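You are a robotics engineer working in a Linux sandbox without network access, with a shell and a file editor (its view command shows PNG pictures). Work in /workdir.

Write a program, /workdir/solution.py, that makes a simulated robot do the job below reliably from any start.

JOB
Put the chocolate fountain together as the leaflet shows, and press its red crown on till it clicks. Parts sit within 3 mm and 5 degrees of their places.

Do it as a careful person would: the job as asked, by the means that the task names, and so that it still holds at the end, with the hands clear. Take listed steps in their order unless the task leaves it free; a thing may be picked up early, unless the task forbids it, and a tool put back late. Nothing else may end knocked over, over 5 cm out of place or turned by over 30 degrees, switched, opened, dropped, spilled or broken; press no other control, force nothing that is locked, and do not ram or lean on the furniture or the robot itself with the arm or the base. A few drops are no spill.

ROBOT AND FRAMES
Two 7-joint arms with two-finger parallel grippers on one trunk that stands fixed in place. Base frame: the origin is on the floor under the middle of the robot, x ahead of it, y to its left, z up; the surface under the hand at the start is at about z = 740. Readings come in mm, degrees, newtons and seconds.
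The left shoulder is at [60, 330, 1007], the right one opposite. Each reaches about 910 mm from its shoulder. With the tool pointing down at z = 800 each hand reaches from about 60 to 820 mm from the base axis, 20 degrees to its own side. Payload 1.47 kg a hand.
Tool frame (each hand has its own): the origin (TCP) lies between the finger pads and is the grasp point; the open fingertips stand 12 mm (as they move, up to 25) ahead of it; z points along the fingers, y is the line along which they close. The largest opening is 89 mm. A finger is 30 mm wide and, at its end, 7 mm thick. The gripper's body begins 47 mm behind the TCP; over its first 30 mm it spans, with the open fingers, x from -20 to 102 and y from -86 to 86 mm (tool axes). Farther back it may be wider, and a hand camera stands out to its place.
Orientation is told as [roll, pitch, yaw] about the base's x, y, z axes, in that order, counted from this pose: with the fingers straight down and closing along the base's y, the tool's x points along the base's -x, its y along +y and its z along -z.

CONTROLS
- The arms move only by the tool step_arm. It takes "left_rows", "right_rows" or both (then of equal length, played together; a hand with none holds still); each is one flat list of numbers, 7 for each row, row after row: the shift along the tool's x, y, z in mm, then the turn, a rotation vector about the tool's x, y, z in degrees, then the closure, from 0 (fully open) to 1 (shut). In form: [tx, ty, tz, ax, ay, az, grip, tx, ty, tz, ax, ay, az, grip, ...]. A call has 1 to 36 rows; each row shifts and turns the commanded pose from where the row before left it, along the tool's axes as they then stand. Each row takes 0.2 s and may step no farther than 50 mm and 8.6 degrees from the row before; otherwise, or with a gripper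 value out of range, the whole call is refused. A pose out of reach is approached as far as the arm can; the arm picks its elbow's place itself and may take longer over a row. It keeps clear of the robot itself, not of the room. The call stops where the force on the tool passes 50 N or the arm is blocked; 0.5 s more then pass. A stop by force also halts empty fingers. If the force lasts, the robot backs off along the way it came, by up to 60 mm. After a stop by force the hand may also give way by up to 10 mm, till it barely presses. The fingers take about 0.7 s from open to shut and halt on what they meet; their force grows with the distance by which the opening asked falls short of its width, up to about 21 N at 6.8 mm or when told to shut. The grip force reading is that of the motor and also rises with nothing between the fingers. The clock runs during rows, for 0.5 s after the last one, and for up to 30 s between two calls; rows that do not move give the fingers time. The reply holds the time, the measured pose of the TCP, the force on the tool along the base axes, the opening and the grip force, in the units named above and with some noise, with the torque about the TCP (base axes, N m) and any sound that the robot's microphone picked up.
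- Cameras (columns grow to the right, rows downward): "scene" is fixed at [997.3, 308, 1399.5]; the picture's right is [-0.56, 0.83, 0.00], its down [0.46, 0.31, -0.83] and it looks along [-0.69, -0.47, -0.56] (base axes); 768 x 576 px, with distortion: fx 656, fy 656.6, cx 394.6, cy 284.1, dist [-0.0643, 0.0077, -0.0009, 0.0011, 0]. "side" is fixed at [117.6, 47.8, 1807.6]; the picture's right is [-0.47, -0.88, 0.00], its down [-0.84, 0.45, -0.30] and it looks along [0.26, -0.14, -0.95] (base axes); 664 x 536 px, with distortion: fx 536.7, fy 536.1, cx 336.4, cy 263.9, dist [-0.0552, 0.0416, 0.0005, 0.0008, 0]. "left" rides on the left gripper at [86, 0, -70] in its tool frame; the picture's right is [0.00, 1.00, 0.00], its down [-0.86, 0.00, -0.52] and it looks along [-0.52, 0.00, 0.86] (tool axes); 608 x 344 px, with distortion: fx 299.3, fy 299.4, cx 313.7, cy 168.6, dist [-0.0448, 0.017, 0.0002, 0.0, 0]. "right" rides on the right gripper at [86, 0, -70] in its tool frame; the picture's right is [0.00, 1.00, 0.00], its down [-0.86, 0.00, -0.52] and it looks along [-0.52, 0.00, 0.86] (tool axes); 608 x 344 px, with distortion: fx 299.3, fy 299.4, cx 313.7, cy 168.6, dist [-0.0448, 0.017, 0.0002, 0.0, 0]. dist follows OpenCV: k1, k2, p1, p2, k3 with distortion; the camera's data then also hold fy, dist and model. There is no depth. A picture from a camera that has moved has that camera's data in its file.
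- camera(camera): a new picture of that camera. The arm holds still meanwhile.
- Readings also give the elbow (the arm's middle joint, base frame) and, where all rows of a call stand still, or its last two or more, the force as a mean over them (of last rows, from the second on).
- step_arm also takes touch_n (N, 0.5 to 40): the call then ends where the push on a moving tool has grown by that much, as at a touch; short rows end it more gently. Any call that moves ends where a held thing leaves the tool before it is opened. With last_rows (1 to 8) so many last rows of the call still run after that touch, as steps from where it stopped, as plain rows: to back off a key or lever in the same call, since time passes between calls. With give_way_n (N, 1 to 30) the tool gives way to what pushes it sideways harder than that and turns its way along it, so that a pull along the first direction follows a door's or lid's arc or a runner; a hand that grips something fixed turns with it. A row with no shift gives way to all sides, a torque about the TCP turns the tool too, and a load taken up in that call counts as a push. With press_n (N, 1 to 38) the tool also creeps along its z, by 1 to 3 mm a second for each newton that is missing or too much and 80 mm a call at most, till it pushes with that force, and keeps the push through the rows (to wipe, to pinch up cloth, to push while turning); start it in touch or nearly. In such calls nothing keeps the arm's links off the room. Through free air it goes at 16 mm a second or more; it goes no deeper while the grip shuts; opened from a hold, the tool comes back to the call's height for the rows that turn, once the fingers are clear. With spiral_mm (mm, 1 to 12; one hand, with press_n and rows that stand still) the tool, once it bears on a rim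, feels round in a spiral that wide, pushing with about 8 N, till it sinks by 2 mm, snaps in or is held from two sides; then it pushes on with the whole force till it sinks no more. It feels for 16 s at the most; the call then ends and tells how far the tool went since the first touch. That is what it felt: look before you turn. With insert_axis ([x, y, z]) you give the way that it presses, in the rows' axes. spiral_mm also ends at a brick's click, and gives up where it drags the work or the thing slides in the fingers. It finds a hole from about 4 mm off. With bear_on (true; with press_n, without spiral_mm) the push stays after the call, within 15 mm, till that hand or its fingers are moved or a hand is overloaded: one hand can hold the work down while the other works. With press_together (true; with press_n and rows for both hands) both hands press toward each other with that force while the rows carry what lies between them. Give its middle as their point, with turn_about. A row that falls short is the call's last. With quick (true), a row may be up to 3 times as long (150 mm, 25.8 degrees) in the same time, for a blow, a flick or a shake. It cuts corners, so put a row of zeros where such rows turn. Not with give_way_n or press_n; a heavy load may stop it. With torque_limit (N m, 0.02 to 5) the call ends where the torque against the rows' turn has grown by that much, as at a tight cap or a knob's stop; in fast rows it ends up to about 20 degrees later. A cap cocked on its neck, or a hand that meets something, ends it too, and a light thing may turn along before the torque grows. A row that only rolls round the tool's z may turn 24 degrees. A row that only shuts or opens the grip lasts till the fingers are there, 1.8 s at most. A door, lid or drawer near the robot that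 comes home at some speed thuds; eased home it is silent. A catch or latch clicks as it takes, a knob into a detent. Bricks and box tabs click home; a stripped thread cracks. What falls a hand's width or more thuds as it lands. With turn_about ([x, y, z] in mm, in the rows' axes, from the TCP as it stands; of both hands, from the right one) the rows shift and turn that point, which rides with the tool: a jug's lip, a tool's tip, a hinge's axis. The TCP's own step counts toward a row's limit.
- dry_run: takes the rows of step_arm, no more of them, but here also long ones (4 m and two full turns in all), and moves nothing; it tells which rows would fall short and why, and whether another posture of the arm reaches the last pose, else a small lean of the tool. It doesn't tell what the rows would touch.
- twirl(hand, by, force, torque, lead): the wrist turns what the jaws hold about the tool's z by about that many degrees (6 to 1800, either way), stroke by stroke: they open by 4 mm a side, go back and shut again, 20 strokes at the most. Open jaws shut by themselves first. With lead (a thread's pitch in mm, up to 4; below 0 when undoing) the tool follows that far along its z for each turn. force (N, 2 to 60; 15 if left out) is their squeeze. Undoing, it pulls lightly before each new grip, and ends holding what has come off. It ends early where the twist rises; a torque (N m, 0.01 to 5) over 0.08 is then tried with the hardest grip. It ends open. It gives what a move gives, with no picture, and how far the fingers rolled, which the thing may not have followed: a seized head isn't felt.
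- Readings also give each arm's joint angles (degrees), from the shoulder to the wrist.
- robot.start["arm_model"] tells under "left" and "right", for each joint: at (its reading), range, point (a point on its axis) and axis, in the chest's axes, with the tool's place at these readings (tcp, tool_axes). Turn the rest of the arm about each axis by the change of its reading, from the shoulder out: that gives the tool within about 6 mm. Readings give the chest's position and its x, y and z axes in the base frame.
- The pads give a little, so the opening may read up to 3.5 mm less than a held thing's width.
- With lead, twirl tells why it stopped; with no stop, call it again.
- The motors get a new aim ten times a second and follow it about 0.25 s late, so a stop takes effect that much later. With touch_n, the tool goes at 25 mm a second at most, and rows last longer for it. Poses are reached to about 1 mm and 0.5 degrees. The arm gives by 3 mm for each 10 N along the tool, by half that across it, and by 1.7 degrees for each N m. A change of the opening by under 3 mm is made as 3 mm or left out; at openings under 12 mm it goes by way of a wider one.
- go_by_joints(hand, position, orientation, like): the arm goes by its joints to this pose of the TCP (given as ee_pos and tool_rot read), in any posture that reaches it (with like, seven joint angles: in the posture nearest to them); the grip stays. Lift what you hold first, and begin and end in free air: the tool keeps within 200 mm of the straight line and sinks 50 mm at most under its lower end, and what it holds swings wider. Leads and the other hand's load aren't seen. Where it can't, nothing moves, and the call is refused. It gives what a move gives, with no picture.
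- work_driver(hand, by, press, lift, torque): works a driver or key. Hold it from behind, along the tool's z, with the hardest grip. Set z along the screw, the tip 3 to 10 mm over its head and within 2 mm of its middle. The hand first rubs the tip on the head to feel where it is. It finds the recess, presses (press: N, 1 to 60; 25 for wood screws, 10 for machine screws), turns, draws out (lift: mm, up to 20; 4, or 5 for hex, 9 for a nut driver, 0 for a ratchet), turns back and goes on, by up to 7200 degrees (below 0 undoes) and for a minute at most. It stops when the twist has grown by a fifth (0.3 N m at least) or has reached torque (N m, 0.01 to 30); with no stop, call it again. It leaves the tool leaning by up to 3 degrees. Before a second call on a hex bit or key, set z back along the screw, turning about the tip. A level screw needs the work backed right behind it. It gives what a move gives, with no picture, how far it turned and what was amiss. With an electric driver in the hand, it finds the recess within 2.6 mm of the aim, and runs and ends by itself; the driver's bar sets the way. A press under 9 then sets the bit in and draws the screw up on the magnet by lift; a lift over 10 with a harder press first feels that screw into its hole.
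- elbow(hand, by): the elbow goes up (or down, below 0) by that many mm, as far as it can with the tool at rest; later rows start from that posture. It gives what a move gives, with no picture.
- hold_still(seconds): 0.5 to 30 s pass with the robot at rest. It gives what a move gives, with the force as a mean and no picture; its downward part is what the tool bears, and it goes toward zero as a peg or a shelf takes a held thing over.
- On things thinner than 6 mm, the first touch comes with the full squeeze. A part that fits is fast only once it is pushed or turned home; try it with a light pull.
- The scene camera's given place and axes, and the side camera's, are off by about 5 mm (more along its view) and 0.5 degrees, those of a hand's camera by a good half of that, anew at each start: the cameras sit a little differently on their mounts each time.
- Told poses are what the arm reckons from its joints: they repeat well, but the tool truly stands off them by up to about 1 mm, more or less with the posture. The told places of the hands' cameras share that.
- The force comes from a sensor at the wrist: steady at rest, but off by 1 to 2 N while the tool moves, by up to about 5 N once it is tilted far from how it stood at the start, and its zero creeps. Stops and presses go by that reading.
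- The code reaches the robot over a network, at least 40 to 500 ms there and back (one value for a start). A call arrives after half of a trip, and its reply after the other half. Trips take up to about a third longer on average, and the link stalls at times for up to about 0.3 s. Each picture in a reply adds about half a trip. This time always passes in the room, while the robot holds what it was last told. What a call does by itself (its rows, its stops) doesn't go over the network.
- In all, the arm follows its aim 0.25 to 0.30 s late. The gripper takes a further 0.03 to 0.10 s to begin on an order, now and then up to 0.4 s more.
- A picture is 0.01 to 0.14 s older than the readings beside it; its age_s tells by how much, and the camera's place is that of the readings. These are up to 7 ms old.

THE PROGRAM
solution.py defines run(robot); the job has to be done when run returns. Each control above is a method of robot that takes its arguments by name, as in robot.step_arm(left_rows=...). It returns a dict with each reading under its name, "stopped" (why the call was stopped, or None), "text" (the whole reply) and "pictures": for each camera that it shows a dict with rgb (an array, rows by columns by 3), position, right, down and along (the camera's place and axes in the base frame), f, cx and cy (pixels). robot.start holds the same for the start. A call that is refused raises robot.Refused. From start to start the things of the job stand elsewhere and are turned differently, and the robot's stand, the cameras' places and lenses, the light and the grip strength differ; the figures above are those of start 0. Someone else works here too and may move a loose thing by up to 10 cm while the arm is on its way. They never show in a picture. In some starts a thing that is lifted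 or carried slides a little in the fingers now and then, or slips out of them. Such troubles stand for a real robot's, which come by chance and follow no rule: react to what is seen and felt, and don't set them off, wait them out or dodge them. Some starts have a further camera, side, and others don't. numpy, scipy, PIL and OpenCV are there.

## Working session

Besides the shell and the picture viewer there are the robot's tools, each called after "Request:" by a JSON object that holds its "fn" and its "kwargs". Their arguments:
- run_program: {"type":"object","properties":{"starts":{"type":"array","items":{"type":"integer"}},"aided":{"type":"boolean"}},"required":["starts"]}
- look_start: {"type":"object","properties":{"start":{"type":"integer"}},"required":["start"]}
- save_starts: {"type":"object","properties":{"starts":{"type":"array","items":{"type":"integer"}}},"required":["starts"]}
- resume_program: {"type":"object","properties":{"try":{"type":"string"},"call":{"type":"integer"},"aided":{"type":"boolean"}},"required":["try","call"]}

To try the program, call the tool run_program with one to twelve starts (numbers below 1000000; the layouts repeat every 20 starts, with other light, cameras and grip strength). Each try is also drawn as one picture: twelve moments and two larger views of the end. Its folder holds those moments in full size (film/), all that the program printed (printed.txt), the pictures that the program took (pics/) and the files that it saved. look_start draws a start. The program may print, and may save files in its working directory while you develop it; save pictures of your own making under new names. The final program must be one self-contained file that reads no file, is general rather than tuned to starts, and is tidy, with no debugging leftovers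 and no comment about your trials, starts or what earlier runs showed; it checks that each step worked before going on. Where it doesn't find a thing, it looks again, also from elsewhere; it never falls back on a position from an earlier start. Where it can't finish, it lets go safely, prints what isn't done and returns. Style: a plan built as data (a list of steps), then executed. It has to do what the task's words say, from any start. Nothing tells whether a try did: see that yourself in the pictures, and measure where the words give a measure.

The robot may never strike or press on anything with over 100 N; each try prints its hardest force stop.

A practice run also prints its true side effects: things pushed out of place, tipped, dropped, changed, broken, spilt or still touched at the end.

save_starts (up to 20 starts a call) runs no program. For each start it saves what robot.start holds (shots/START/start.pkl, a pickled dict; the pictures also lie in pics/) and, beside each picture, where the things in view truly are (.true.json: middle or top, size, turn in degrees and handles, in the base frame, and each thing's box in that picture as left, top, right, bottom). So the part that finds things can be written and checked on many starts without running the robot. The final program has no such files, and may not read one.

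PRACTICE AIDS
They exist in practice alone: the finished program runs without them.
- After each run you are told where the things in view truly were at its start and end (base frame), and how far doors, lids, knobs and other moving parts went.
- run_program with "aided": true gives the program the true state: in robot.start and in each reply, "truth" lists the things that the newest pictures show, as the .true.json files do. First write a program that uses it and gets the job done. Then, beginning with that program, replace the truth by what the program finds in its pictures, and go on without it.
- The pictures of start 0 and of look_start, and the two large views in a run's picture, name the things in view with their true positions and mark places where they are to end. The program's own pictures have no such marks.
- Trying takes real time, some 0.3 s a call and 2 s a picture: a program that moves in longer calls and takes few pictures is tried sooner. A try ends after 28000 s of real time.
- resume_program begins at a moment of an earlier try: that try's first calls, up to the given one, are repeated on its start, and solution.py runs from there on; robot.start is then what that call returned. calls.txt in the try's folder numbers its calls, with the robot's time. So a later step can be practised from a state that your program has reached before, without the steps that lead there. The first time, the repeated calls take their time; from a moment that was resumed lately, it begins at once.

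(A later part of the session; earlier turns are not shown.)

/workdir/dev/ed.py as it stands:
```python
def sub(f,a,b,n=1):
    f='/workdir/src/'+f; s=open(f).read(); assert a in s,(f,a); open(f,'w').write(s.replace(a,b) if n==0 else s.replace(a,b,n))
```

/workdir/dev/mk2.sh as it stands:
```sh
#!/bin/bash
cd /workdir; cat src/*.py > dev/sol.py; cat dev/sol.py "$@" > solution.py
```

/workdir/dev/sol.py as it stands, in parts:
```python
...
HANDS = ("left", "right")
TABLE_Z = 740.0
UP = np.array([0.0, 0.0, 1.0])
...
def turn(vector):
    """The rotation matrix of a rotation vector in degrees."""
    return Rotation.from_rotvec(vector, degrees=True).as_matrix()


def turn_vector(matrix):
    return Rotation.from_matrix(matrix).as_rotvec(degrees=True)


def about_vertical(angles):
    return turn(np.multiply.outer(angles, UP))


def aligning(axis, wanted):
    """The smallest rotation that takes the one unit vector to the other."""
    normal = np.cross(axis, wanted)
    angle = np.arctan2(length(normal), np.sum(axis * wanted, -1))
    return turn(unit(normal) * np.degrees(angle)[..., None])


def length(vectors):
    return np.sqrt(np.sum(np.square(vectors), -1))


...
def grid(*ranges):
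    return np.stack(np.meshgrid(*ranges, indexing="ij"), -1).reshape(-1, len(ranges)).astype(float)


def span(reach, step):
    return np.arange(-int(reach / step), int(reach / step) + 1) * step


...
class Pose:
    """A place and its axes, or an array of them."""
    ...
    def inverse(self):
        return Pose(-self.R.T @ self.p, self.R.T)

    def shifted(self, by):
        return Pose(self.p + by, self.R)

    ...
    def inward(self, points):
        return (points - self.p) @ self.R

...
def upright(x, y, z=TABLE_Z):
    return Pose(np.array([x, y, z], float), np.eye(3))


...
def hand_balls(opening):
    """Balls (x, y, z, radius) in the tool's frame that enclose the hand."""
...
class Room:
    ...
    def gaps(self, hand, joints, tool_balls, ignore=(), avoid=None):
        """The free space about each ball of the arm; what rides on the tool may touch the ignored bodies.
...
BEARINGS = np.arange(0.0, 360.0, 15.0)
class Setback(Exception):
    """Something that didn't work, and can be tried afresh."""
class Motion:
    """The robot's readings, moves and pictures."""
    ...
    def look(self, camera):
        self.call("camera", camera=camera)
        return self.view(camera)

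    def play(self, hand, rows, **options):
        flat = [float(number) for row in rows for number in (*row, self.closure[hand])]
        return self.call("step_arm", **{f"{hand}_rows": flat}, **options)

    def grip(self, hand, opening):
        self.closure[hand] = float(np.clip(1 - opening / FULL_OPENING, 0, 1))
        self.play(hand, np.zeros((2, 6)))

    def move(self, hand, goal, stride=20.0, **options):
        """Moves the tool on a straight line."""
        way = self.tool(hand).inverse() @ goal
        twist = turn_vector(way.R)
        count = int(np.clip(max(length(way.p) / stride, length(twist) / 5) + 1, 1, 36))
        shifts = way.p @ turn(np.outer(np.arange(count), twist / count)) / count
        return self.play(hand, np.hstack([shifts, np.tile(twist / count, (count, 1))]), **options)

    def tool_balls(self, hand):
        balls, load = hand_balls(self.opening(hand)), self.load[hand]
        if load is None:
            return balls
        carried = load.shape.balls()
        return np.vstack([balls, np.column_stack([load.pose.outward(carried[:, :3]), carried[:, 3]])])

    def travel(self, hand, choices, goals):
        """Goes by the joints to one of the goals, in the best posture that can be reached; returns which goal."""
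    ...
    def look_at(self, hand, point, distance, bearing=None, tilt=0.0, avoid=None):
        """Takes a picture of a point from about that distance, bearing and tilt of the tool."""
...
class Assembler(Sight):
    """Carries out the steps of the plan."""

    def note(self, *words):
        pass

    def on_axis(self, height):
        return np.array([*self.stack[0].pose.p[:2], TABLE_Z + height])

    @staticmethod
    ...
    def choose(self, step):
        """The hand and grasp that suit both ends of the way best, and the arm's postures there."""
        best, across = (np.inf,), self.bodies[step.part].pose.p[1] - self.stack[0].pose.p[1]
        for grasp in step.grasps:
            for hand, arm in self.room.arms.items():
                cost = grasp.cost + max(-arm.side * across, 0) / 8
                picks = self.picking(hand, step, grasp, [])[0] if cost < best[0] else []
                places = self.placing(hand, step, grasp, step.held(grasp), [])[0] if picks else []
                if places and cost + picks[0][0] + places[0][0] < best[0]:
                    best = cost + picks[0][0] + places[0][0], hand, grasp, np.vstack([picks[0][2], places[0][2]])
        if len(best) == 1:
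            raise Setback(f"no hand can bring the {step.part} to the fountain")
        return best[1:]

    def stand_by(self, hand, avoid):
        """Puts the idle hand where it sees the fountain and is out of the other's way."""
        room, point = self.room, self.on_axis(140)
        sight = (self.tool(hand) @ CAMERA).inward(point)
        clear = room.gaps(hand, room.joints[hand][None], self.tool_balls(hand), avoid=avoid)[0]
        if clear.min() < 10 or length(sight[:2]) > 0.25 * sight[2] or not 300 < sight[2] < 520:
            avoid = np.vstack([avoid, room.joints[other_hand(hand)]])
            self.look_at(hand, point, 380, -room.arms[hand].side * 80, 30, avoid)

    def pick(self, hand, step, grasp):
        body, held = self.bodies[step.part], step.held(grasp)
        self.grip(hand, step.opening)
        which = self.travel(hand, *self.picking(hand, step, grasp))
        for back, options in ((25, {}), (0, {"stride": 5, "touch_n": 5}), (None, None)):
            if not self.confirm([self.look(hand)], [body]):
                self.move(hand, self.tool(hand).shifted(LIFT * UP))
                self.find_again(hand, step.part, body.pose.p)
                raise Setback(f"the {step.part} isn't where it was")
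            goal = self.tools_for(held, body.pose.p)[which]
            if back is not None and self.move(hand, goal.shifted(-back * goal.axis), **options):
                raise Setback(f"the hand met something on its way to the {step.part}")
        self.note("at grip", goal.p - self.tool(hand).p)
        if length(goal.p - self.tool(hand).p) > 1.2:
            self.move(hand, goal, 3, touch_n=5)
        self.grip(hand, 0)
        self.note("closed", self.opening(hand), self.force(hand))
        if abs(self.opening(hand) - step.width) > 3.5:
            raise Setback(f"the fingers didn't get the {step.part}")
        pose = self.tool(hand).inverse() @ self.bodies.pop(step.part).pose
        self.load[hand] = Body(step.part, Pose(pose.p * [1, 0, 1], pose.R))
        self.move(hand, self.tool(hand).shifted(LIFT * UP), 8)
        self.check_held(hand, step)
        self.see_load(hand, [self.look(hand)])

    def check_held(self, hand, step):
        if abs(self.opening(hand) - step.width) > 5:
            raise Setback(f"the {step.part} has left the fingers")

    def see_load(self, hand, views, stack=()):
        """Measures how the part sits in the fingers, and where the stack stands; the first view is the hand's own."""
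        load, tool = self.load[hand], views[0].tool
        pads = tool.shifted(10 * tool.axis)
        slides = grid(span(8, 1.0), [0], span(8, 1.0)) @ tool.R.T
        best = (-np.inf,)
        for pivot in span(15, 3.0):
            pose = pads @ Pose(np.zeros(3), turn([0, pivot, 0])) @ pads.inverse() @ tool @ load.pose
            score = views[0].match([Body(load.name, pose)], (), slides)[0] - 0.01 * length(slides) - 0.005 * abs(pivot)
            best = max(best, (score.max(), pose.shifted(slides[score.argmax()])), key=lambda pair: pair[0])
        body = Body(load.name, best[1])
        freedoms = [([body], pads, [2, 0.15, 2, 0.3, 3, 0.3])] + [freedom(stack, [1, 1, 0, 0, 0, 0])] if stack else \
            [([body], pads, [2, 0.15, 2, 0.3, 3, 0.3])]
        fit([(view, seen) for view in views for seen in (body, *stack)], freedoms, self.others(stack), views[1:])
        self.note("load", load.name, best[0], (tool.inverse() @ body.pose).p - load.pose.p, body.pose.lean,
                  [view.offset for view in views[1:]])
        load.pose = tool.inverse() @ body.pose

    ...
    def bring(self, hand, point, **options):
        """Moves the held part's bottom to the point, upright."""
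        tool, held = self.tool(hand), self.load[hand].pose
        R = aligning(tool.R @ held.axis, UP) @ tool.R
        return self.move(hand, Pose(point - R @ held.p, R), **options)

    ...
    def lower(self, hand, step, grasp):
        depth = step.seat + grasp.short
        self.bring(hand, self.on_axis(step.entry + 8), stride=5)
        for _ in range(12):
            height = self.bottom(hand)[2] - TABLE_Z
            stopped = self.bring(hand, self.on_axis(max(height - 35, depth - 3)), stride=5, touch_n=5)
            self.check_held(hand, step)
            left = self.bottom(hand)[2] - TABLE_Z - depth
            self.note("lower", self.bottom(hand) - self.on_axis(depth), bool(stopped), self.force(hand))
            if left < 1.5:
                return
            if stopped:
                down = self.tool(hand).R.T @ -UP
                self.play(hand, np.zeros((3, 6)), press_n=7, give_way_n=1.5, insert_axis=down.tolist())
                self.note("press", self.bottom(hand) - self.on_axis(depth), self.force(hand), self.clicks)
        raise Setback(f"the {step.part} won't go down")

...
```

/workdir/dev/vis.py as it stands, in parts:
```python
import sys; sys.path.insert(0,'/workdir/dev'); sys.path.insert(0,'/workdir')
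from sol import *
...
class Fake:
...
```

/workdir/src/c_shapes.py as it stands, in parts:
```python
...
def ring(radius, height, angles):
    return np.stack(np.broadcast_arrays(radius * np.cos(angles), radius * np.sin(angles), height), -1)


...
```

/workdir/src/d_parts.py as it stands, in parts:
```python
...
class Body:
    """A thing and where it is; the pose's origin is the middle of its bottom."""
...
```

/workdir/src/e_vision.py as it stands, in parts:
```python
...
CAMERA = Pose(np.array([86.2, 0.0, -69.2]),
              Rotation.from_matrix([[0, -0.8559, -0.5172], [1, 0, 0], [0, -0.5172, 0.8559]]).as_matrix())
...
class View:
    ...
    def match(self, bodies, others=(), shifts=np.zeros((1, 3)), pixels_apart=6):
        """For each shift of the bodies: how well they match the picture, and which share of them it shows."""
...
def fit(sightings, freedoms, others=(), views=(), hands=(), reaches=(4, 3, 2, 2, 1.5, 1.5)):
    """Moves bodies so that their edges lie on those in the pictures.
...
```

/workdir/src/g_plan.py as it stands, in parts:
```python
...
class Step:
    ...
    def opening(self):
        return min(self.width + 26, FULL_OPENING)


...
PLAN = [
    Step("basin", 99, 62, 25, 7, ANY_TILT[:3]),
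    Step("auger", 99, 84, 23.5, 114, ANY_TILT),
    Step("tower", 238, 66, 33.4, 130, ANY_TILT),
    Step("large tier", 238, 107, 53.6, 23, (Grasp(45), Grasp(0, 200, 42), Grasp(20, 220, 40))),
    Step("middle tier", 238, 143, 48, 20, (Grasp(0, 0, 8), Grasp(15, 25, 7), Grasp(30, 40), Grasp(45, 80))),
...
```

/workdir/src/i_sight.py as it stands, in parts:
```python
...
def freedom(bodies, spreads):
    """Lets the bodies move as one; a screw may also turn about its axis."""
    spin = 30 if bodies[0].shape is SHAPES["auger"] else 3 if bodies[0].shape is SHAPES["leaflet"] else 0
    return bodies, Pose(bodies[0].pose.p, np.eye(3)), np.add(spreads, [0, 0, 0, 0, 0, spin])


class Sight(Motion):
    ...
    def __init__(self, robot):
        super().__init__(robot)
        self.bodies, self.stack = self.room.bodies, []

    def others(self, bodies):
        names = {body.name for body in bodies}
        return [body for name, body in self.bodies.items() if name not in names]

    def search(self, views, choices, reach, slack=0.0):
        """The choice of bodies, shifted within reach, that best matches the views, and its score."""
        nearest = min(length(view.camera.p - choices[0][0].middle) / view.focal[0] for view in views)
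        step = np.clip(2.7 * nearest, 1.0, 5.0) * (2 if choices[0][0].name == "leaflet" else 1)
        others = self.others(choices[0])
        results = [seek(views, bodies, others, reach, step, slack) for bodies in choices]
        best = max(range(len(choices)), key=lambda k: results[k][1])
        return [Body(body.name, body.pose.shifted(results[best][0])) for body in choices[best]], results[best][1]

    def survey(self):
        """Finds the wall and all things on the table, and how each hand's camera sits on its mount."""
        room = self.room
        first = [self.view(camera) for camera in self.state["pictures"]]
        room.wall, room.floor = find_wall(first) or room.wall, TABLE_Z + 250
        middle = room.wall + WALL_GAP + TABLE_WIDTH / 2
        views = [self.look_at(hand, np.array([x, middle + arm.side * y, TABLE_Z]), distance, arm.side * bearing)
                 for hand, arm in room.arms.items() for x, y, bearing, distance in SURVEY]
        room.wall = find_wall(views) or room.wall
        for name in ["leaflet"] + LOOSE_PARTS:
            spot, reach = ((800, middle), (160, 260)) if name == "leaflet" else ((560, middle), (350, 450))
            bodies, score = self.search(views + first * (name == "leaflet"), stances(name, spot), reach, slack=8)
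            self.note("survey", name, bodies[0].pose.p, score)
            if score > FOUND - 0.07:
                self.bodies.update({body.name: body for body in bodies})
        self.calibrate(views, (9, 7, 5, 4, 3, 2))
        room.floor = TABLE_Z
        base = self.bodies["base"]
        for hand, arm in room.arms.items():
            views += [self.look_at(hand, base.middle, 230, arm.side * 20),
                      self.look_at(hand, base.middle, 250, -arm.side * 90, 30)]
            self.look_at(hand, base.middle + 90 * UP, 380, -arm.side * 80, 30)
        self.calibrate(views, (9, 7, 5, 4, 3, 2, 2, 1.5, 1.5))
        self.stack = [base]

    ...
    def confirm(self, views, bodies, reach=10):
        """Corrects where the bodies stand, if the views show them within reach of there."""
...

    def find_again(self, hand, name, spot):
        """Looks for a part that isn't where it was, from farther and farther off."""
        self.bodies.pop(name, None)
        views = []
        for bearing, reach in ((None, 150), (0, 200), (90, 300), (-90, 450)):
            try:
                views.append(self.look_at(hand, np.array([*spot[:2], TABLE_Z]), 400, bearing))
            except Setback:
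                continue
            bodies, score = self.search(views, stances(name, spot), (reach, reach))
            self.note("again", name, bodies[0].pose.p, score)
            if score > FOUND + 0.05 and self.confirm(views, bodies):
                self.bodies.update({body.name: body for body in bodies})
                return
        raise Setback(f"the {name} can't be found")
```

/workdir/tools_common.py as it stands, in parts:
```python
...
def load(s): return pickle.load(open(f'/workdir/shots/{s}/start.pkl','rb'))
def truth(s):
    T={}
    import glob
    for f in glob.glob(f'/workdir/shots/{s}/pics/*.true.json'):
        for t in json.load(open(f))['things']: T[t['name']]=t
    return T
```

View /tmp/o.png

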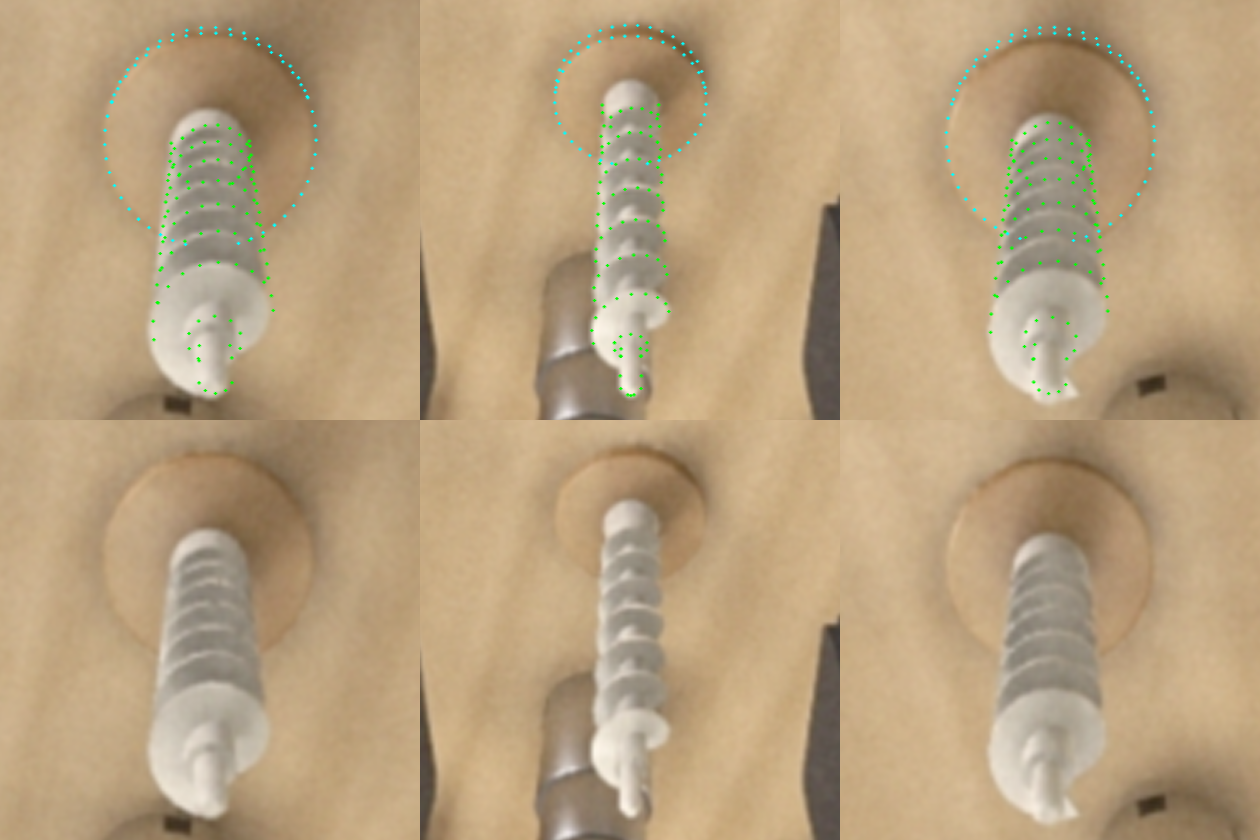

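```bash
cd /workdir; sed -n '1,4p;176,182p' runs/012_start27/calls.txt | cut -c1-260; python - <<'E'
import pickle
log,_=pickle.load(open('/workdir/runs/012_start27/log.pkl','rb'))
print(log[0][1].keys()); print(log[-1][1].keys()); print(log[-1][1]['truth'][:3])
E
tail -30 runs/008_start0/printed.txt | cut -c1-420
```

```text
1 2.0 s go_by_joints
2 3.6 s go_by_joints
3 3.7 s camera
4 5.4 s go_by_joints
176 249.8 s camera
177 251.8 s step_arm
178 254.0 s step_arm
179 256.2 s step_arm
180 257.4 s step_arm
181 258.5 s step_arm
182 259.7 s step_arm
dict_keys(['stopped', 'clock', 'left_ee_pos', 'left_tool_rot', 'left_contact_force', 'left_torque', 'left_gripper_width', 'left_finger_force', 'left_joint angles', 'left_elbow', 'right_ee_pos', 'right_tool_rot', 'right_contact_force', 'right_torque', 'right_gripper_width', 'right_finger_force', 'right_joint angles', 'right_elbow', 'chest position', 'chest axes', 'truth', 'arm_model', 'pictures', 'n'])
dict_keys(['stopped', 'clock', 'left_ee_pos', 'left_tool_rot', 'left_contact_force', 'left_torque', 'left_gripper_width', 'left_finger_force', 'left_joint angles', 'left_elbow', 'right_ee_pos', 'right_tool_rot', 'right_contact_force', 'right_torque', 'right_gripper_width', 'right_finger_force', 'right_joint angles', 'right_elbow', 'chest position', 'chest axes', 'truth', 'arm_model', 'taken', 'left_mean force', 'right_mean force', "left joints allow a turn about the tool's z of", 'stopped in row 3 (left hand)', "right joints allow a turn about the tool's z of", 'stopped in row 7 (right hand)', 'pictures', 'n'])
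[{'name': 'fountain base', 'centre': [424.0, -12.0, 789.0], 'size': [152.0, 152.0, 99.0], 'yaw': -94.0, 'tilt': 0, 'foot_top_z': [740.0, 839.0]}, {'name': 'fountain basin', 'centre': [424.0, -13.0, 821.0], 'size': [163.0, 159.0, 37.0], 'yaw': -104.0, 'tilt': 0, 'foot_top_z': [802.0, 839.0]}, {'name': 'fountain auger', 'centre': [559.0, 220.0, 827.0], 'size': [24.0, 24.0, 154.0], 'yaw': -74.0, 'tilt': 0, 'foot_top_z': [750.0, 904.0]}]
   T middle fountain tier [365.0, -89.0, 898.0] [883.0, 914.0] 0 82.0
   T small fountain tier [366.0, -90.0, 932.0] [918.0, 946.0] 0 -1.0
   T fountain crown [366.0, -90.0, 969.0] [954.0, 984.0] 0 -82.0
===== auger guide
126 right width 40 -> [366.0, -88.5, 1050.8] [-0.3, -0.6, -90.1] F [0.8, 0.3, -0.4] T [-0.03, 0.13, 0.0] w 39.9 0.0 stop None []
127 right go [ 455. -288. 1060.] -> [456.0, -287.6, 1059.8] [-0.2, 0.1, -89.8] F [0.6, 0.0, 0.2] T [0.01, 0.09, 0.0] w 39.9 0.0 stop None []
128 right go [ 455. -288.  809.] -> [454.8, -288.0, 809.6] [-0.3, 0.0, -89.8] F [0.2, 0.2, -0.6] T [-0.01, 0.04, 0.0] w 39.9 0.0 stop None []
129 right go [ 455. -288.  779.] -> [455.5, -287.8, 778.6] [0.3, -0.1, -90.3] F [0.3, 0.3, -0.7] T [-0.03, 0.05, 0.0] w 39.9 0.2 stop None []
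130 right width 0 -> [455.5, -287.7, 778.8] [0.3, -0.1, -90.3] F [0.3, 0.3, 0.4] T [-0.03, 0.09, 0.0] w 15.6 21.5 stop None []
131 right go [ 455. -288.  809.] -> [455.2, -288.5, 808.4] [0.1, 0.3, -89.8] F [0.3, 0.4, -0.7] T [-0.05, 0.06, 0.0] w 15.6 21.0 stop None []
132 right go [ 455. -288. 1060.] -> [454.9, -286.4, 1060.6] [-0.2, -0.2, -89.8] F [1.0, 0.4, -0.3] T [-0.05, 0.16, 0.0] w 15.6 21.3 stop None []
133 right go [ 365.  -89. 1060.] -> [365.9, -88.8, 1060.0] [0.3, 0.0, -90.4] F [0.6, 0.2, -0.4] T [-0.01, 0.11, 0.0] w 15.6 21.5 stop None []
134 right go [ 365.  -89. 1039.] -> [365.2, -89.0, 1038.8] [-0.1, -0.3, -89.9] F [0.3, 0.3, -0.2] T [-0.03, 0.06, 0.0] w 15.6 20.9 stop None []
136 right go [365. -89. 988.] -> [365.6, -88.7, 1008.8] [0.0, 0.0, -89.9] F [0.3, -0.3, 0.3] T [0.03, 0.08, 0.0] w 15.6 20.8 stop stopped in row 9 (right hand): the force on the tool changed by as much as was asked; the commanded pose now lies on the row's line, as far along as the tool got []
   bottom at 229.79999999999995  about the tool's z of: [280.0, -130.0]
chest position: [0.0, 0.0, 1007.0]
chest axes: [[1.0, 0.0, 0.0], [0.0, 1.0, 0.0], [0.0, 0.0, 1.0]]
stopped in row 9 (right hand): the force on the tool changed by as much as was asked; the commanded pose now lies on the row's line, as far along as the tool got
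137 right still -> [365.7, -88.7, 1008.8] [0.0, 0.0, -89.9] F [0.2, -0.3, -0.1] T [0.05, 0.06, 0.0] w 15.6 20.7 stop None []
139 right width 35 -> [365.3, -88.9, 1008.9] [0.1, 0.0, -89.9] F [1.0, 0.4, 1.1] T [0.02, 0.05, 0.0] w 35.0 0.6 stop None []
140 right go [ 365.3  -88.9 1060. ] -> [364.6, -89.1, 1059.9] [0.0, 0.0, -89.9] F [0.2, 0.1, -0.5] T [0.0, 0.05, 0.0] w 34.6 0.0 stop None []
   T fountain base [365.0, -89.0, 789.0] [740.0, 839.0] 0 -93.0
   T fountain basin [365.0, -90.0, 821.0] [802.0, 839.0] 0 74.0
   T fountain auger [365.0, -89.0, 901.0] [824.0, 978.0] 0 -81.0
   T fountain tower [366.0, -90.0, 886.0] [806.0, 966.0] 0 118.0
   T middle fountain tier [365.0, -89.0, 898.0] [883.0, 914.0] 0 82.0
   T small fountain tier [366.0, -90.0, 932.0] [918.0, 946.0] 0 -1.0
   T auger guide [365.0, -89.0, 987.0] [970.0, 1003.0] 0 -20.0
   T fountain crown [366.0, -90.0, 969.0] [954.0, 984.0] 0 -82.0
143 right go [ 450 -250 1080] -> [450.5, -250.1, 1078.7] [-0.2, 0.2, -90.3] F [0.4, 0.5, -0.2] T [-0.07, 0.09, -0.01] w 34.6 0.1 stop None []
```

```bash
cd /workdir; cat > src/j_work.py <<'E'


# ---------------------------------------------------------------------------------------------------- assembling

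HOVER = 100.0
LIFT = 70.0
ABOVE = 22.0
ATTEMPTS = 7
PECKS = ring(np.sqrt(np.arange(24)) * 0.75, 0, 2.4 * np.arange(24))


def other_hand(hand):
    return HANDS[1 - HANDS.index(hand)]


class Assembler(Sight):
    """Carries out the steps of the plan."""

    def note(self, *words):
        pass

    def on_axis(self, height):
        return np.array([*self.stack[0].pose.p[:2], TABLE_Z + height])

    @staticmethod
    def tools_for(held, point, axis=UP):
        """The tool's poses, one for each bearing, in which the held part has its bottom at the point."""
        return Pose(np.tile(point, (len(BEARINGS), 1)), aligning(UP, axis) @ about_vertical(BEARINGS)) @ held.inverse()

    def picking(self, hand, step, grasp, avoid=None):
        pose = self.bodies[step.part].pose
        grips = self.tools_for(step.held(grasp), pose.p, pose.axis)
        track = [grips.shifted(-HOVER * grips.axis), grips, grips.shifted(LIFT * UP)]
        return self.room.postures(hand, track, hand_balls(step.opening), [step.part, "peg"], avoid=avoid), track[0]

    def placing(self, hand, step, grasp, held, avoid=None):
        track = [self.tools_for(held, self.on_axis(height)) for height in (step.entry + ABOVE, step.seat + grasp.short)]
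        ignore = [step.part] + [body.name for body in self.stack]
        return self.room.postures(hand, track, hand_balls(step.opening), ignore, avoid=avoid), track[0]

    def choose(self, step):
        """The hand and grasp that suit both ends of the way best, and the arm's postures there."""
        best, across = (np.inf,), self.bodies[step.part].pose.p[1] - self.stack[0].pose.p[1]
        for grasp in step.grasps:
            for hand, arm in self.room.arms.items():
                cost = grasp.cost + max(-arm.side * across, 0) / 8
                picks = self.picking(hand, step, grasp, [])[0] if cost < best[0] else []
                places = self.placing(hand, step, grasp, step.held(grasp), [])[0] if picks else []
                if places and cost + picks[0][0] + places[0][0] < best[0]:
                    best = cost + picks[0][0] + places[0][0], hand, grasp, np.vstack([picks[0][2], places[0][2]])
        if len(best) == 1:
            raise Setback(f"no hand can bring the {step.part} to the fountain")
        return best[1:]

    def stand_by(self, hand, avoid):
        """Puts the idle hand where it sees the fountain and is out of the other's way."""
        room, point = self.room, self.on_axis(140)
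        sight = (self.tool(hand) @ CAMERA).inward(point)
        clear = room.gaps(hand, room.joints[hand][None], self.tool_balls(hand), avoid=avoid)[0]
        if clear.min() < 10 or length(sight[:2]) > 0.25 * sight[2] or not 300 < sight[2] < 520:
            avoid = np.vstack([avoid, room.joints[other_hand(hand)]])
            self.look_at(hand, point, 380, -room.arms[hand].side * 80, 30, avoid)

    def pick(self, hand, step, grasp):
        body, held = self.bodies[step.part], step.held(grasp)
        self.grip(hand, step.opening)
        which = self.travel(hand, *self.picking(hand, step, grasp))
        for back, options in ((25, {}), (0, {"stride": 5, "touch_n": 5}), (None, None)):
            if not self.confirm([self.look(hand)], self.with_stand(body)):
                self.lost[step.part] = self.bodies.pop(step.part).pose.p
                raise Setback(f"the {step.part} isn't where it was")
            goal = self.tools_for(held, body.pose.p, body.pose.axis)[which]
            if back is not None and self.move(hand, goal.shifted(-back * goal.axis), **options):
                raise Setback(f"the hand met something on its way to the {step.part}")
        self.note("at grip", goal.p - self.tool(hand).p)
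        if length(goal.p - self.tool(hand).p) > 1.5:
            self.move(hand, goal, 3, touch_n=5)
        self.grip(hand, 0)
        self.note("closed", self.opening(hand), self.force(hand))
        if abs(self.opening(hand) - step.width) > 3.5:
            raise Setback(f"the fingers didn't get the {step.part}")
        pose = self.tool(hand).inverse() @ self.bodies.pop(step.part).pose
        self.load[hand] = Body(step.part, Pose(pose.p * [1, 0, 1], pose.R))
        self.move(hand, self.tool(hand).shifted(LIFT * UP), 8)
        self.check_held(hand, step)
        self.see_load(hand, [self.look(hand)])

    def holds(self, hand, step):
        return abs(self.opening(hand) - step.width) < 5

    def check_held(self, hand, step):
        if not self.holds(hand, step):
            raise Setback(f"the {step.part} has left the fingers")

    def see_load(self, hand, views, stack=()):
        """Measures how the part sits in the fingers, and where the stack stands; the first view is the hand's own."""
        load, tool = self.load[hand], views[0].tool
        pads = tool.shifted(10 * tool.axis)
        slides = grid(span(12, 1.0), [0], span(12, 1.0)) @ tool.R.T
        best = (-np.inf,)
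        for pivot in span(15, 3.0):
            pose = pads @ Pose(np.zeros(3), turn([0, pivot, 0])) @ pads.inverse() @ tool @ load.pose
            score = views[0].match([Body(load.name, pose)], self.stack, slides)[0]
            score = score - 0.005 * length(slides) - 0.005 * abs(pivot)
            best = max(best, (score.max(), pose.shifted(slides[score.argmax()])), key=lambda pair: pair[0])
        body = Body(load.name, best[1])
        freedoms = [([body], pads, [2, 0.15, 2, 0.3, 3, 0.3])]
        if stack:
            freedoms.append(freedom(stack, [1, 1, 0, 0, 0, 0]))
        fit([(view, seen) for view in views for seen in (body, *stack)], freedoms, self.others(stack), views[1:])
        self.note("load", load.name, best[0], (tool.inverse() @ body.pose).p - load.pose.p, body.pose.lean)
        load.pose = tool.inverse() @ body.pose

    def carry(self, hand, step, grasp):
        load = self.load[hand]
        self.travel(hand, *self.placing(hand, step, grasp, load.pose))
        self.check_held(hand, step)
        views = [self.look(hand), self.look(other_hand(hand))]
        self.see_load(hand, views[:1])
        self.bodies[step.part] = Body(step.part, views[0].tool @ load.pose)
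        found = self.confirm(views[1:], self.stack, 6)
        del self.bodies[step.part]
        if not found:
            raise Setback("the fountain isn't where it was")
        self.see_load(hand, views, self.stack)
        self.note("stack", "base", self.stack[0].pose.p)

    def bring(self, hand, point, **options):
        """Moves the held part's bottom to the point, upright."""
        tool, held = self.tool(hand), self.load[hand].pose
        R = aligning(tool.R @ held.axis, UP) @ tool.R
        return self.move(hand, Pose(point - R @ held.p, R), **options)

    def height(self, hand):
        """How high the held part's bottom is above the table."""
        return (self.tool(hand) @ self.load[hand].pose).p[2] - TABLE_Z

    def lower(self, hand, step, depth):
        """Lets the part down to the depth; where it catches, it is raised a little and tried a little aside."""
        self.bring(hand, self.on_axis(step.entry + 8), stride=5)
        for peck in PECKS:
            stopped = None
            while not stopped and self.height(hand) > depth + 1:
                goal = self.on_axis(max(self.height(hand) - 40, depth - 2)) + peck
                stopped = self.bring(hand, goal, stride=5, touch_n=4)
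                self.check_held(hand, step)
            self.note("lower", (self.tool(hand) @ self.load[hand].pose).p - self.on_axis(depth), self.force(hand))
            self.see_load(hand, [self.look(hand)])
            if self.height(hand) < depth + 2:
                return
            self.bring(hand, self.on_axis(self.height(hand) + 3), stride=3)
        raise Setback(f"the {step.part} won't go down")

    def release(self, hand, step):
        load = self.load[hand]
        body = Body(step.part, Pose(self.on_axis(step.seat), (self.tool(hand) @ load.pose).R))
        body.pose.R = aligning(body.pose.axis, UP) @ body.pose.R
        self.grip(hand, step.opening)
        self.load[hand] = None
        tool = self.tool(hand)
        rise = max(step.entry + ABOVE - (tool @ load.pose).p[2] + TABLE_Z, 50) if step.floor < 100 else 70
        self.move(hand, tool.shifted(rise * UP), 12)
        self.bodies[step.part] = body
        self.stack.append(body)
        views = [self.look(hand), self.look(other_hand(hand))]
        self.note("seated", step.part, [view.match([body], self.others([body])) for view in views])

    def add(self, step):
        if step.part in self.lost:
            self.find_again(step.part)
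        hand, grasp, postures = self.choose(step)
        self.note("choose", step.part, hand, grasp.tilt)
        self.stand_by(other_hand(hand), postures)
        self.busy = hand
        self.pick(hand, step, grasp)
        self.carry(hand, step, grasp)
        self.lower(hand, step, step.seat + grasp.short if step.part != "crown" else 226)
        if step.part == "crown":
            self.press(hand, step)
        self.release(hand, step)

    def press(self, hand, step):
        down = (self.tool(hand).R.T @ -UP).tolist()
        for force in (4, 6, 8, 10, 12, 14):
            self.play(hand, np.zeros((3, 6)), press_n=force, insert_axis=down)
            self.note("press", force, self.height(hand), self.force(hand), self.clicks)
            if self.clicks:
                break
        self.see_load(hand, [self.look(hand)])

    def recover(self, step):
        hand = self.busy
        self.play(hand, np.zeros((3, 6)))
        if self.load[hand] and self.holds(hand, step):
            raise Setback("still holding")
        if self.load[hand]:
            self.lost[step.part] = (self.tool(hand) @ self.load[hand].pose).p
            self.note("slipped", step.part, self.lost[step.part])
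            self.load[hand] = None
        self.grip(hand, step.opening)
        self.move(hand, self.tool(hand).shifted(LIFT * UP))

    def carry_out(self, step):
        for _ in range(ATTEMPTS):
            try:
                return self.add(step)
            except Setback as setback:
                print(f"Trying again: {setback}.")
                self.recover(step)
        raise Setback(f"the {step.part} isn't on after {ATTEMPTS} attempts")
E
python - <<'E'
import sys; sys.path.insert(0,'/workdir/dev')
from ed import sub
sub('g_plan.py','238, 107,','238, 108,')
sub('i_sight.py','self.bodies, self.stack = self.room.bodies, []','self.bodies, self.stack, self.lost, self.busy = self.room.bodies, [], {}, HANDS[0]')
sub('i_sight.py','''    def search(self''','''    def with_stand(self, body):
        """The body, and the peg if it stands on that."""
        peg = self.bodies.get("peg")
        return [body, peg] if peg and length(body.pose.p - peg.top) < 6 else [body]

    def search(self''')
sub('i_sight.py','''    def find_again(self, hand, name, spot):
        """Looks for a part that isn't where it was, from farther and farther off."""
        self.bodies.pop(name, None)
        views = []
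''','''    def find_again(self, name):
        """Looks for a part that isn't where it was, from farther and farther off."""
        views, hand, spot = [], self.busy, self.lost[name]
''')
sub('i_sight.py','''                self.bodies.update({body.name: body for body in bodies})
                return
''','''                self.bodies.update({body.name: body for body in bodies})
                del self.lost[name]
                return
''')
E
cat > dev/dbg.py <<'E'

# ---- development wrapper
import pickle, traceback
np.set_printoptions(precision=1, suppress=True, linewidth=200)
NAMES={'fountain base':'base','fountain basin':'basin','fountain auger':'auger','fountain tower':'tower','large fountain tier':'large tier','middle fountain tier':'middle tier','small fountain tier':'small tier','auger guide':'guide','fountain crown':'crown','drying peg':'peg','fountain leaflet':'leaflet'}
PP=lambda p:(p.p,p.R)
class Debug(Assembler):
    def __init__(self, robot, snap=None):
        self.n=0; self.log=[]; self.truth={}; self.marks=[]; self.snaps={}; self.lines=[]
        if snap: robot.start.update({k:v for k,v in snap['state'].items() if k not in robot.start})
        super().__init__(robot); self.keep(robot.start)
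        self.log.append((None,{k:v for k,v in robot.start.items() if k not in('pictures','text')}))
        for c in robot.start.get('pictures') or []: self.log.append((c,self.small(c,robot.start)))
        if snap:
            self.n=snap['n']; self.bodies.update({n:Body(n,Pose(*p)) for n,p in snap['bodies'].items()}); self.stack[:]=[self.bodies[n] for n in snap['stack']]
            self.mounts.update({h:Pose(*p) for h,p in snap['mounts'].items()}); self.room.wall=snap['wall']; self.closure=snap['closure']; self.lost=snap['lost']; self.busy=snap['busy']
            self.load={h:b and Body(b[0],Pose(*b[1])) for h,b in snap['load'].items()}; self.clicks=snap['clicks']
    def small(self,c,st):
        d={k:v for k,v in st.items() if k not in('pictures','text','arm_model')}; p=dict(st['pictures'][c]); p['rgb']=cv2.imencode('.png',p['rgb'])[1]; d['pictures']={c:p}; d['n']=self.n; return d
    def keep(self,st):
        for t in st.get('truth') or []:
            n=NAMES.get(t['name'],t['name']); o=self.truth.get(n); self.truth[n]=t
            held=[b.name for b in self.load.values() if b]
            if o and n not in held and not o.get('held') and (length(np.subtract(o['centre'],t['centre']))>4 or abs(o['tilt']-t['tilt'])>4): self.say(f"!{self.n} MOVED {n} {o['centre']} -> {t['centre']} tilt {t['tilt']}")
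            t['held']=n in held
    def say(self,s):
        self.lines.append(s)
        if s[0]=='!' or VERBOSE: print(s)
    def call(self,control,**a):
        r=super().call(control,**a); self.n+=1
        if control=='camera': self.keep(self.state); self.log.append((a['camera'],self.small(a['camera'],self.state)))
        if r and 'as much as was asked' not in r: self.say(f'!{self.n} {control} STOP {r[:110]}')
        h=re.search(r'heard:.*',self.state['text'])
        if h: self.say(f'!{self.n} {h.group(0)[:80]}')
        return r
    def note(self,*w):
        def f(x):
            if isinstance(x,(float,np.floating)): return f'{x:.2f}' if abs(x)<10 else f'{x:.1f}'
            if isinstance(x,np.ndarray): return '['+' '.join(f'{v:.2f}' if abs(v)<1 else f'{v:.1f}' for v in x.ravel())+']'
            if isinstance(x,(list,tuple)): return '('+' '.join(map(f,x))+')'
            return str(x)
        s=' '.join(map(f,w))
        t=self.truth.get(w[1]) if len(w)>1 and isinstance(w[1],str) else None
        if t and w[0] in('survey','confirm','again','stack'): s+=' err '+f(w[2][:2]-t['centre'][:2])
        if t and w[0] in('seated',): s+=f" TRUE {t['centre'][:2]} {t['foot_top_z'][0]-740} tilt {t['tilt']}"
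        if t and w[0]=='load':
            for h,b in self.load.items():
                if b and b.name==w[1]: s+=' olderr '+f(Body(b.name,self.tool(h)@b.pose).middle-t['centre'])+f" tilt {t['tilt']}"
        self.say(f"{self.n} {self.state['clock']:.0f}s {s}")
        self.marks.append((len(self.log),w[0],{n:PP(b.pose) for n,b in self.bodies.items()},{h:b and (b.name,PP(b.pose)) for h,b in self.load.items()},{h:PP(p) for h,p in self.mounts.items()}))
        self.snap()
    def snap(self):
        self.snaps[self.n]=dict(n=self.n,bodies={n:PP(b.pose) for n,b in self.bodies.items()},stack=[b.name for b in self.stack],mounts={h:PP(p) for h,p in self.mounts.items()},wall=self.room.wall,closure=dict(self.closure),lost=dict(self.lost),busy=self.busy,clicks=self.clicks,
            load={h:b and (b.name,PP(b.pose)) for h,b in self.load.items()},state={k:v for k,v in self.state.items() if k not in('pictures','text','truth')})
    def recover(self,step):
        self.lines.append(f'!{self.n} RECOVER {sys.exc_info()[1]}'); super().recover(step)
    def save(self):
        pickle.dump((self.log,self.marks),open('log.pkl','wb')); pickle.dump(self.snaps,open('snaps.pkl','wb')); open('notes.txt','w').write('\n'.join(self.lines)+'\n')
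import sys
VERBOSE=False
E
cat > dev/s2.py <<'E'
def run(robot):
    a=Debug(robot)
    try:
        a.survey()
        for n,b in a.bodies.items(): a.note('survey',n,b.pose.p)
        a.note('mounts',[(p.p,turn_vector(p.R)) for p in a.mounts.values()],a.room.wall)
        for step in PLAN: a.carry_out(step)
        print('DONE',a.state['clock'])
    except Setback as e: a.say(f'!GAVE UP {e}')
    except Exception: a.say('!'+traceback.format_exc()[-600:])
    a.save()
E
cat > dev/runlog.py <<'E'
from vis import *
def runlog(d):
    log,marks=pickle.load(open(glob.glob(f'/workdir/runs/{d}*/log.pkl')[0],'rb'))
    m=Motion(Fake(log[0][1])); V=[None]
    P=lambda p:Pose(*p)
    M=[(i,w,{n:Body(n,P(p)) for n,p in B.items()},{h:b and Body(b[0],P(b[1])) for h,b in Ld.items()},{h:P(p) for h,p in Mo.items()}) for i,w,B,Ld,Mo in marks]
    m.mounts.update(M[-1][4])
    class R:
        ns=[(st['n'],c) for c,st in log[1:]]
        motion=m; marks=M; raw=log
        def view(s,n,cam=None):
            c,st=[(c,st) for c,st in log[1:] if st['n']==n and cam in(None,c)][0]
            st=dict(st); p=dict(st['pictures'][c]); p['rgb']=cv2.imdecode(p['rgb'],1); st['pictures']={c:p}
            m.state=st; m.room.joints={h:np.array(st[h+'_joint angles']) for h in HANDS}; v=m.view(c); v.n=n; v.name=c; v.st=st; return v
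        def at(s,n):
            k=[i for i,(c,st) in enumerate(log) if i and st['n']==n][-1]+1
            return ([mk for mk in M if mk[0]==k] or [mk for mk in M if mk[0]>k][:1] or M)[-1]
        def bodies(s,n):
            mk=s.at(n); v=s.view(n); B=dict(mk[2])
            for h,b in mk[3].items():
                if b: B[b.name]=Body(b.name,m.tool(h)@b.pose)
            return B
    return R()
E
bash dev/mk2.sh dev/dbg.py dev/s2.py; python -c "import solution"
```

```text
(no output)
```

Request:
{"fn": "run_program", "kwargs": {"starts": [27,20,21,22], "aided": true}}

```text
start 27: the program ran to its end; ended at 176 s after 135 calls; force stops 0; side effects: fountain basin is still touched; picture: runs/013_start27/film.png
truly, at the start (base frame, mm): fountain base middle [424.0, -12.0, 789.0], turned -94.0 degrees; fountain basin middle [372.0, 227.0, 758.0], turned -70.0 degrees; fountain auger middle [559.0, 220.0, 827.0], turned -74.0 degrees; fountain tower middle [573.0, 105.0, 820.0], turned 92.0 degrees; large fountain tier middle [351.0, -177.0, 757.0], turned -89.0 degrees; middle fountain tier middle [360.0, -371.0, 755.0], turned -34.0 degrees; small fountain tier middle [563.0, -193.0, 754.0], turned -26.0 degrees; auger guide middle [606.0, -412.0, 756.0], turned 82.0 degrees; fountain crown middle [482.0, -329.0, 755.0], turned -9.0 degrees; drying peg middle [559.0, 220.0, 752.0], turned -74.0 degrees; fountain leaflet middle [788.0, -167.0, 873.0], turned -96.0 degrees
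truly, at the end (base frame, mm): fountain base middle [424.0, -12.0, 789.0], turned -94.0 degrees; fountain basin middle [426.0, -13.0, 846.0], turned -96.0 degrees; fountain auger middle [559.0, 220.0, 827.0], turned -74.0 degrees; fountain tower middle [573.0, 105.0, 820.0], turned 92.0 degrees; large fountain tier middle [351.0, -177.0, 757.0], turned -89.0 degrees; middle fountain tier middle [360.0, -371.0, 755.0], turned -34.0 degrees; small fountain tier middle [563.0, -193.0, 754.0], turned -26.0 degrees; auger guide middle [606.0, -412.0, 756.0], turned 82.0 degrees; fountain crown middle [482.0, -329.0, 755.0], turned -9.0 degrees; drying peg middle [559.0, 220.0, 752.0], turned -74.0 degrees; fountain leaflet middle [788.0, -167.0, 873.0], turned -96.0 degrees
Trying again: the basin won't go down.
!GAVE UP still holding

start 20: the program ran to its end; ended at 211 s after 139 calls; force stops 0; side effects: none; picture: runs/013_start20/film.png
truly, at the start (base frame, mm): fountain base middle [365.0, -89.0, 789.0], turned -93.0 degrees; fountain basin middle [281.0, 154.0, 758.0], turned 74.0 degrees; fountain auger middle [594.0, 72.0, 827.0], turned -89.0 degrees; fountain tower middle [518.0, -38.0, 820.0], turned 116.0 degrees; large fountain tier middle [315.0, -249.0, 757.0], turned -88.0 degrees; middle fountain tier middle [256.0, -432.0, 755.0], turned 87.0 degrees; small fountain tier middle [492.0, -500.0, 754.0], turned -2.0 degrees; auger guide middle [454.0, -288.0, 756.0], turned -21.0 degrees; fountain crown middle [374.0, -384.0, 755.0], turned -86.0 degrees; fountain leaflet middle [701.0, -231.0, 873.0], turned -83.0 degrees; drying peg middle [594.0, 72.0, 752.0], turned -89.0 degrees
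truly, at the end (base frame, mm): fountain base middle [365.0, -89.0, 789.0], turned -93.0 degrees; fountain basin middle [365.0, -89.0, 821.0], turned 46.0 degrees; fountain auger middle [594.0, 72.0, 827.0], turned -89.0 degrees; fountain tower middle [518.0, -38.0, 820.0], turned 116.0 degrees; large fountain tier middle [315.0, -249.0, 757.0], turned -88.0 degrees; middle fountain tier middle [256.0, -432.0, 755.0], turned 87.0 degrees; small fountain tier middle [492.0, -500.0, 754.0], turned -2.0 degrees; auger guide middle [454.0, -288.0, 756.0], turned -21.0 degrees; fountain crown middle [374.0, -384.0, 755.0], turned -86.0 degrees; drying peg middle [594.0, 72.0, 752.0], turned -89.0 degrees; fountain leaflet middle [701.0, -231.0, 873.0], turned -83.0 degrees
!57 MOVED basin [281.0, 154.0, 758.0] -> [302.0, 83.0, 758.0] tilt 0
Trying again: the basin isn't where it was.
Trying again: the auger isn't where it was.
Trying again: the auger isn't where it was.
Trying again: the auger isn't where it was.
Trying again: the auger isn't where it was.
Trying again: the auger isn't where it was.
Trying again: the auger isn't where it was.
Trying again: the auger isn't where it was.
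!GAVE UP the auger isn't on after 7 attempts

start 21: the program ran to its end; ended at 193 s after 136 calls; force stops 0; side effects: fountain basin is still touched; picture: runs/013_start21/film.png
truly, at the start (base frame, mm): fountain base middle [513.0, -75.0, 789.0], turned 65.0 degrees; fountain basin middle [386.0, 216.0, 758.0], turned 176.0 degrees; fountain auger middle [538.0, 211.0, 827.0], turned -103.0 degrees; fountain tower middle [630.0, 110.0, 820.0], turned -27.0 degrees; large fountain tier middle [322.0, -204.0, 757.0], turned 106.0 degrees; middle fountain tier middle [376.0, -434.0, 755.0], turned 13.0 degrees; small fountain tier middle [467.0, -262.0, 754.0], turned 31.0 degrees; auger guide middle [566.0, -469.0, 756.0], turned 94.0 degrees; fountain crown middle [573.0, -351.0, 755.0], turned 11.0 degrees; drying peg middle [538.0, 211.0, 752.0], turned -103.0 degrees; fountain leaflet middle [747.0, -203.0, 873.0], turned -95.0 degrees
truly, at the end (base frame, mm): fountain base middle [561.0, -35.0, 789.0], turned 65.0 degrees; fountain basin middle [516.0, -83.0, 854.0], turned 143.0 degrees; fountain auger middle [538.0, 211.0, 827.0], turned -103.0 degrees; fountain tower middle [630.0, 110.0, 820.0], turned -27.0 degrees; large fountain tier middle [322.0, -204.0, 757.0], turned 106.0 degrees; middle fountain tier middle [376.0, -434.0, 755.0], turned 13.0 degrees; auger guide middle [566.0, -469.0, 756.0], turned 94.0 degrees; fountain leaflet middle [747.0, -203.0, 873.0], turned -95.0 degrees; drying peg middle [538.0, 211.0, 752.0], turned -103.0 degrees
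!33 MOVED base [513.0, -75.0, 789.0] -> [561.0, -35.0, 789.0] tilt 0
Trying again: the basin won't go down.
!GAVE UP still holding

start 22: the program ran to its end; ended at 208 s after 139 calls; force stops 1, the hardest at 50 N; side effects: fountain basin is still touched; picture: runs/013_start22/film.png
truly, at the start (base frame, mm): fountain base middle [432.0, -3.0, 789.0], turned 8.0 degrees; fountain basin middle [418.0, 217.0, 758.0], turned -94.0 degrees; fountain auger middle [634.0, 237.0, 827.0], turned -118.0 degrees; fountain tower middle [738.0, 177.0, 820.0], turned -46.0 degrees; large fountain tier middle [405.0, -175.0, 757.0], turned -90.0 degrees; middle fountain tier middle [379.0, -327.0, 755.0], turned -74.0 degrees; small fountain tier middle [633.0, -355.0, 754.0], turned -44.0 degrees; auger guide middle [533.0, -196.0, 756.0], turned -126.0 degrees; fountain crown middle [614.0, -221.0, 755.0], turned 98.0 degrees
truly, at the end (base frame, mm): fountain base middle [432.0, -3.0, 789.0], turned 8.0 degrees; fountain basin middle [428.0, -4.0, 845.0], turned -127.0 degrees; fountain auger middle [634.0, 237.0, 827.0], turned -118.0 degrees; fountain tower middle [738.0, 177.0, 820.0], turned -46.0 degrees; large fountain tier middle [405.0, -175.0, 757.0], turned -90.0 degrees; middle fountain tier middle [379.0, -327.0, 755.0], turned -74.0 degrees; small fountain tier middle [633.0, -355.0, 754.0], turned -44.0 degrees; auger guide middle [533.0, -196.0, 756.0], turned -126.0 degrees; fountain crown middle [614.0, -221.0, 755.0], turned 98.0 degrees; drying peg middle [634.0, 237.0, 752.0], turned -118.0 degrees; fountain leaflet middle [828.0, -148.0, 873.0], turned -85.0 degrees
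!94 step_arm STOP stopped in row 3 (left hand): the force on the tool passed its limit at 50 N (the readings are from after the 
Trying again: the basin won't go down.
!GAVE UP still holding
```

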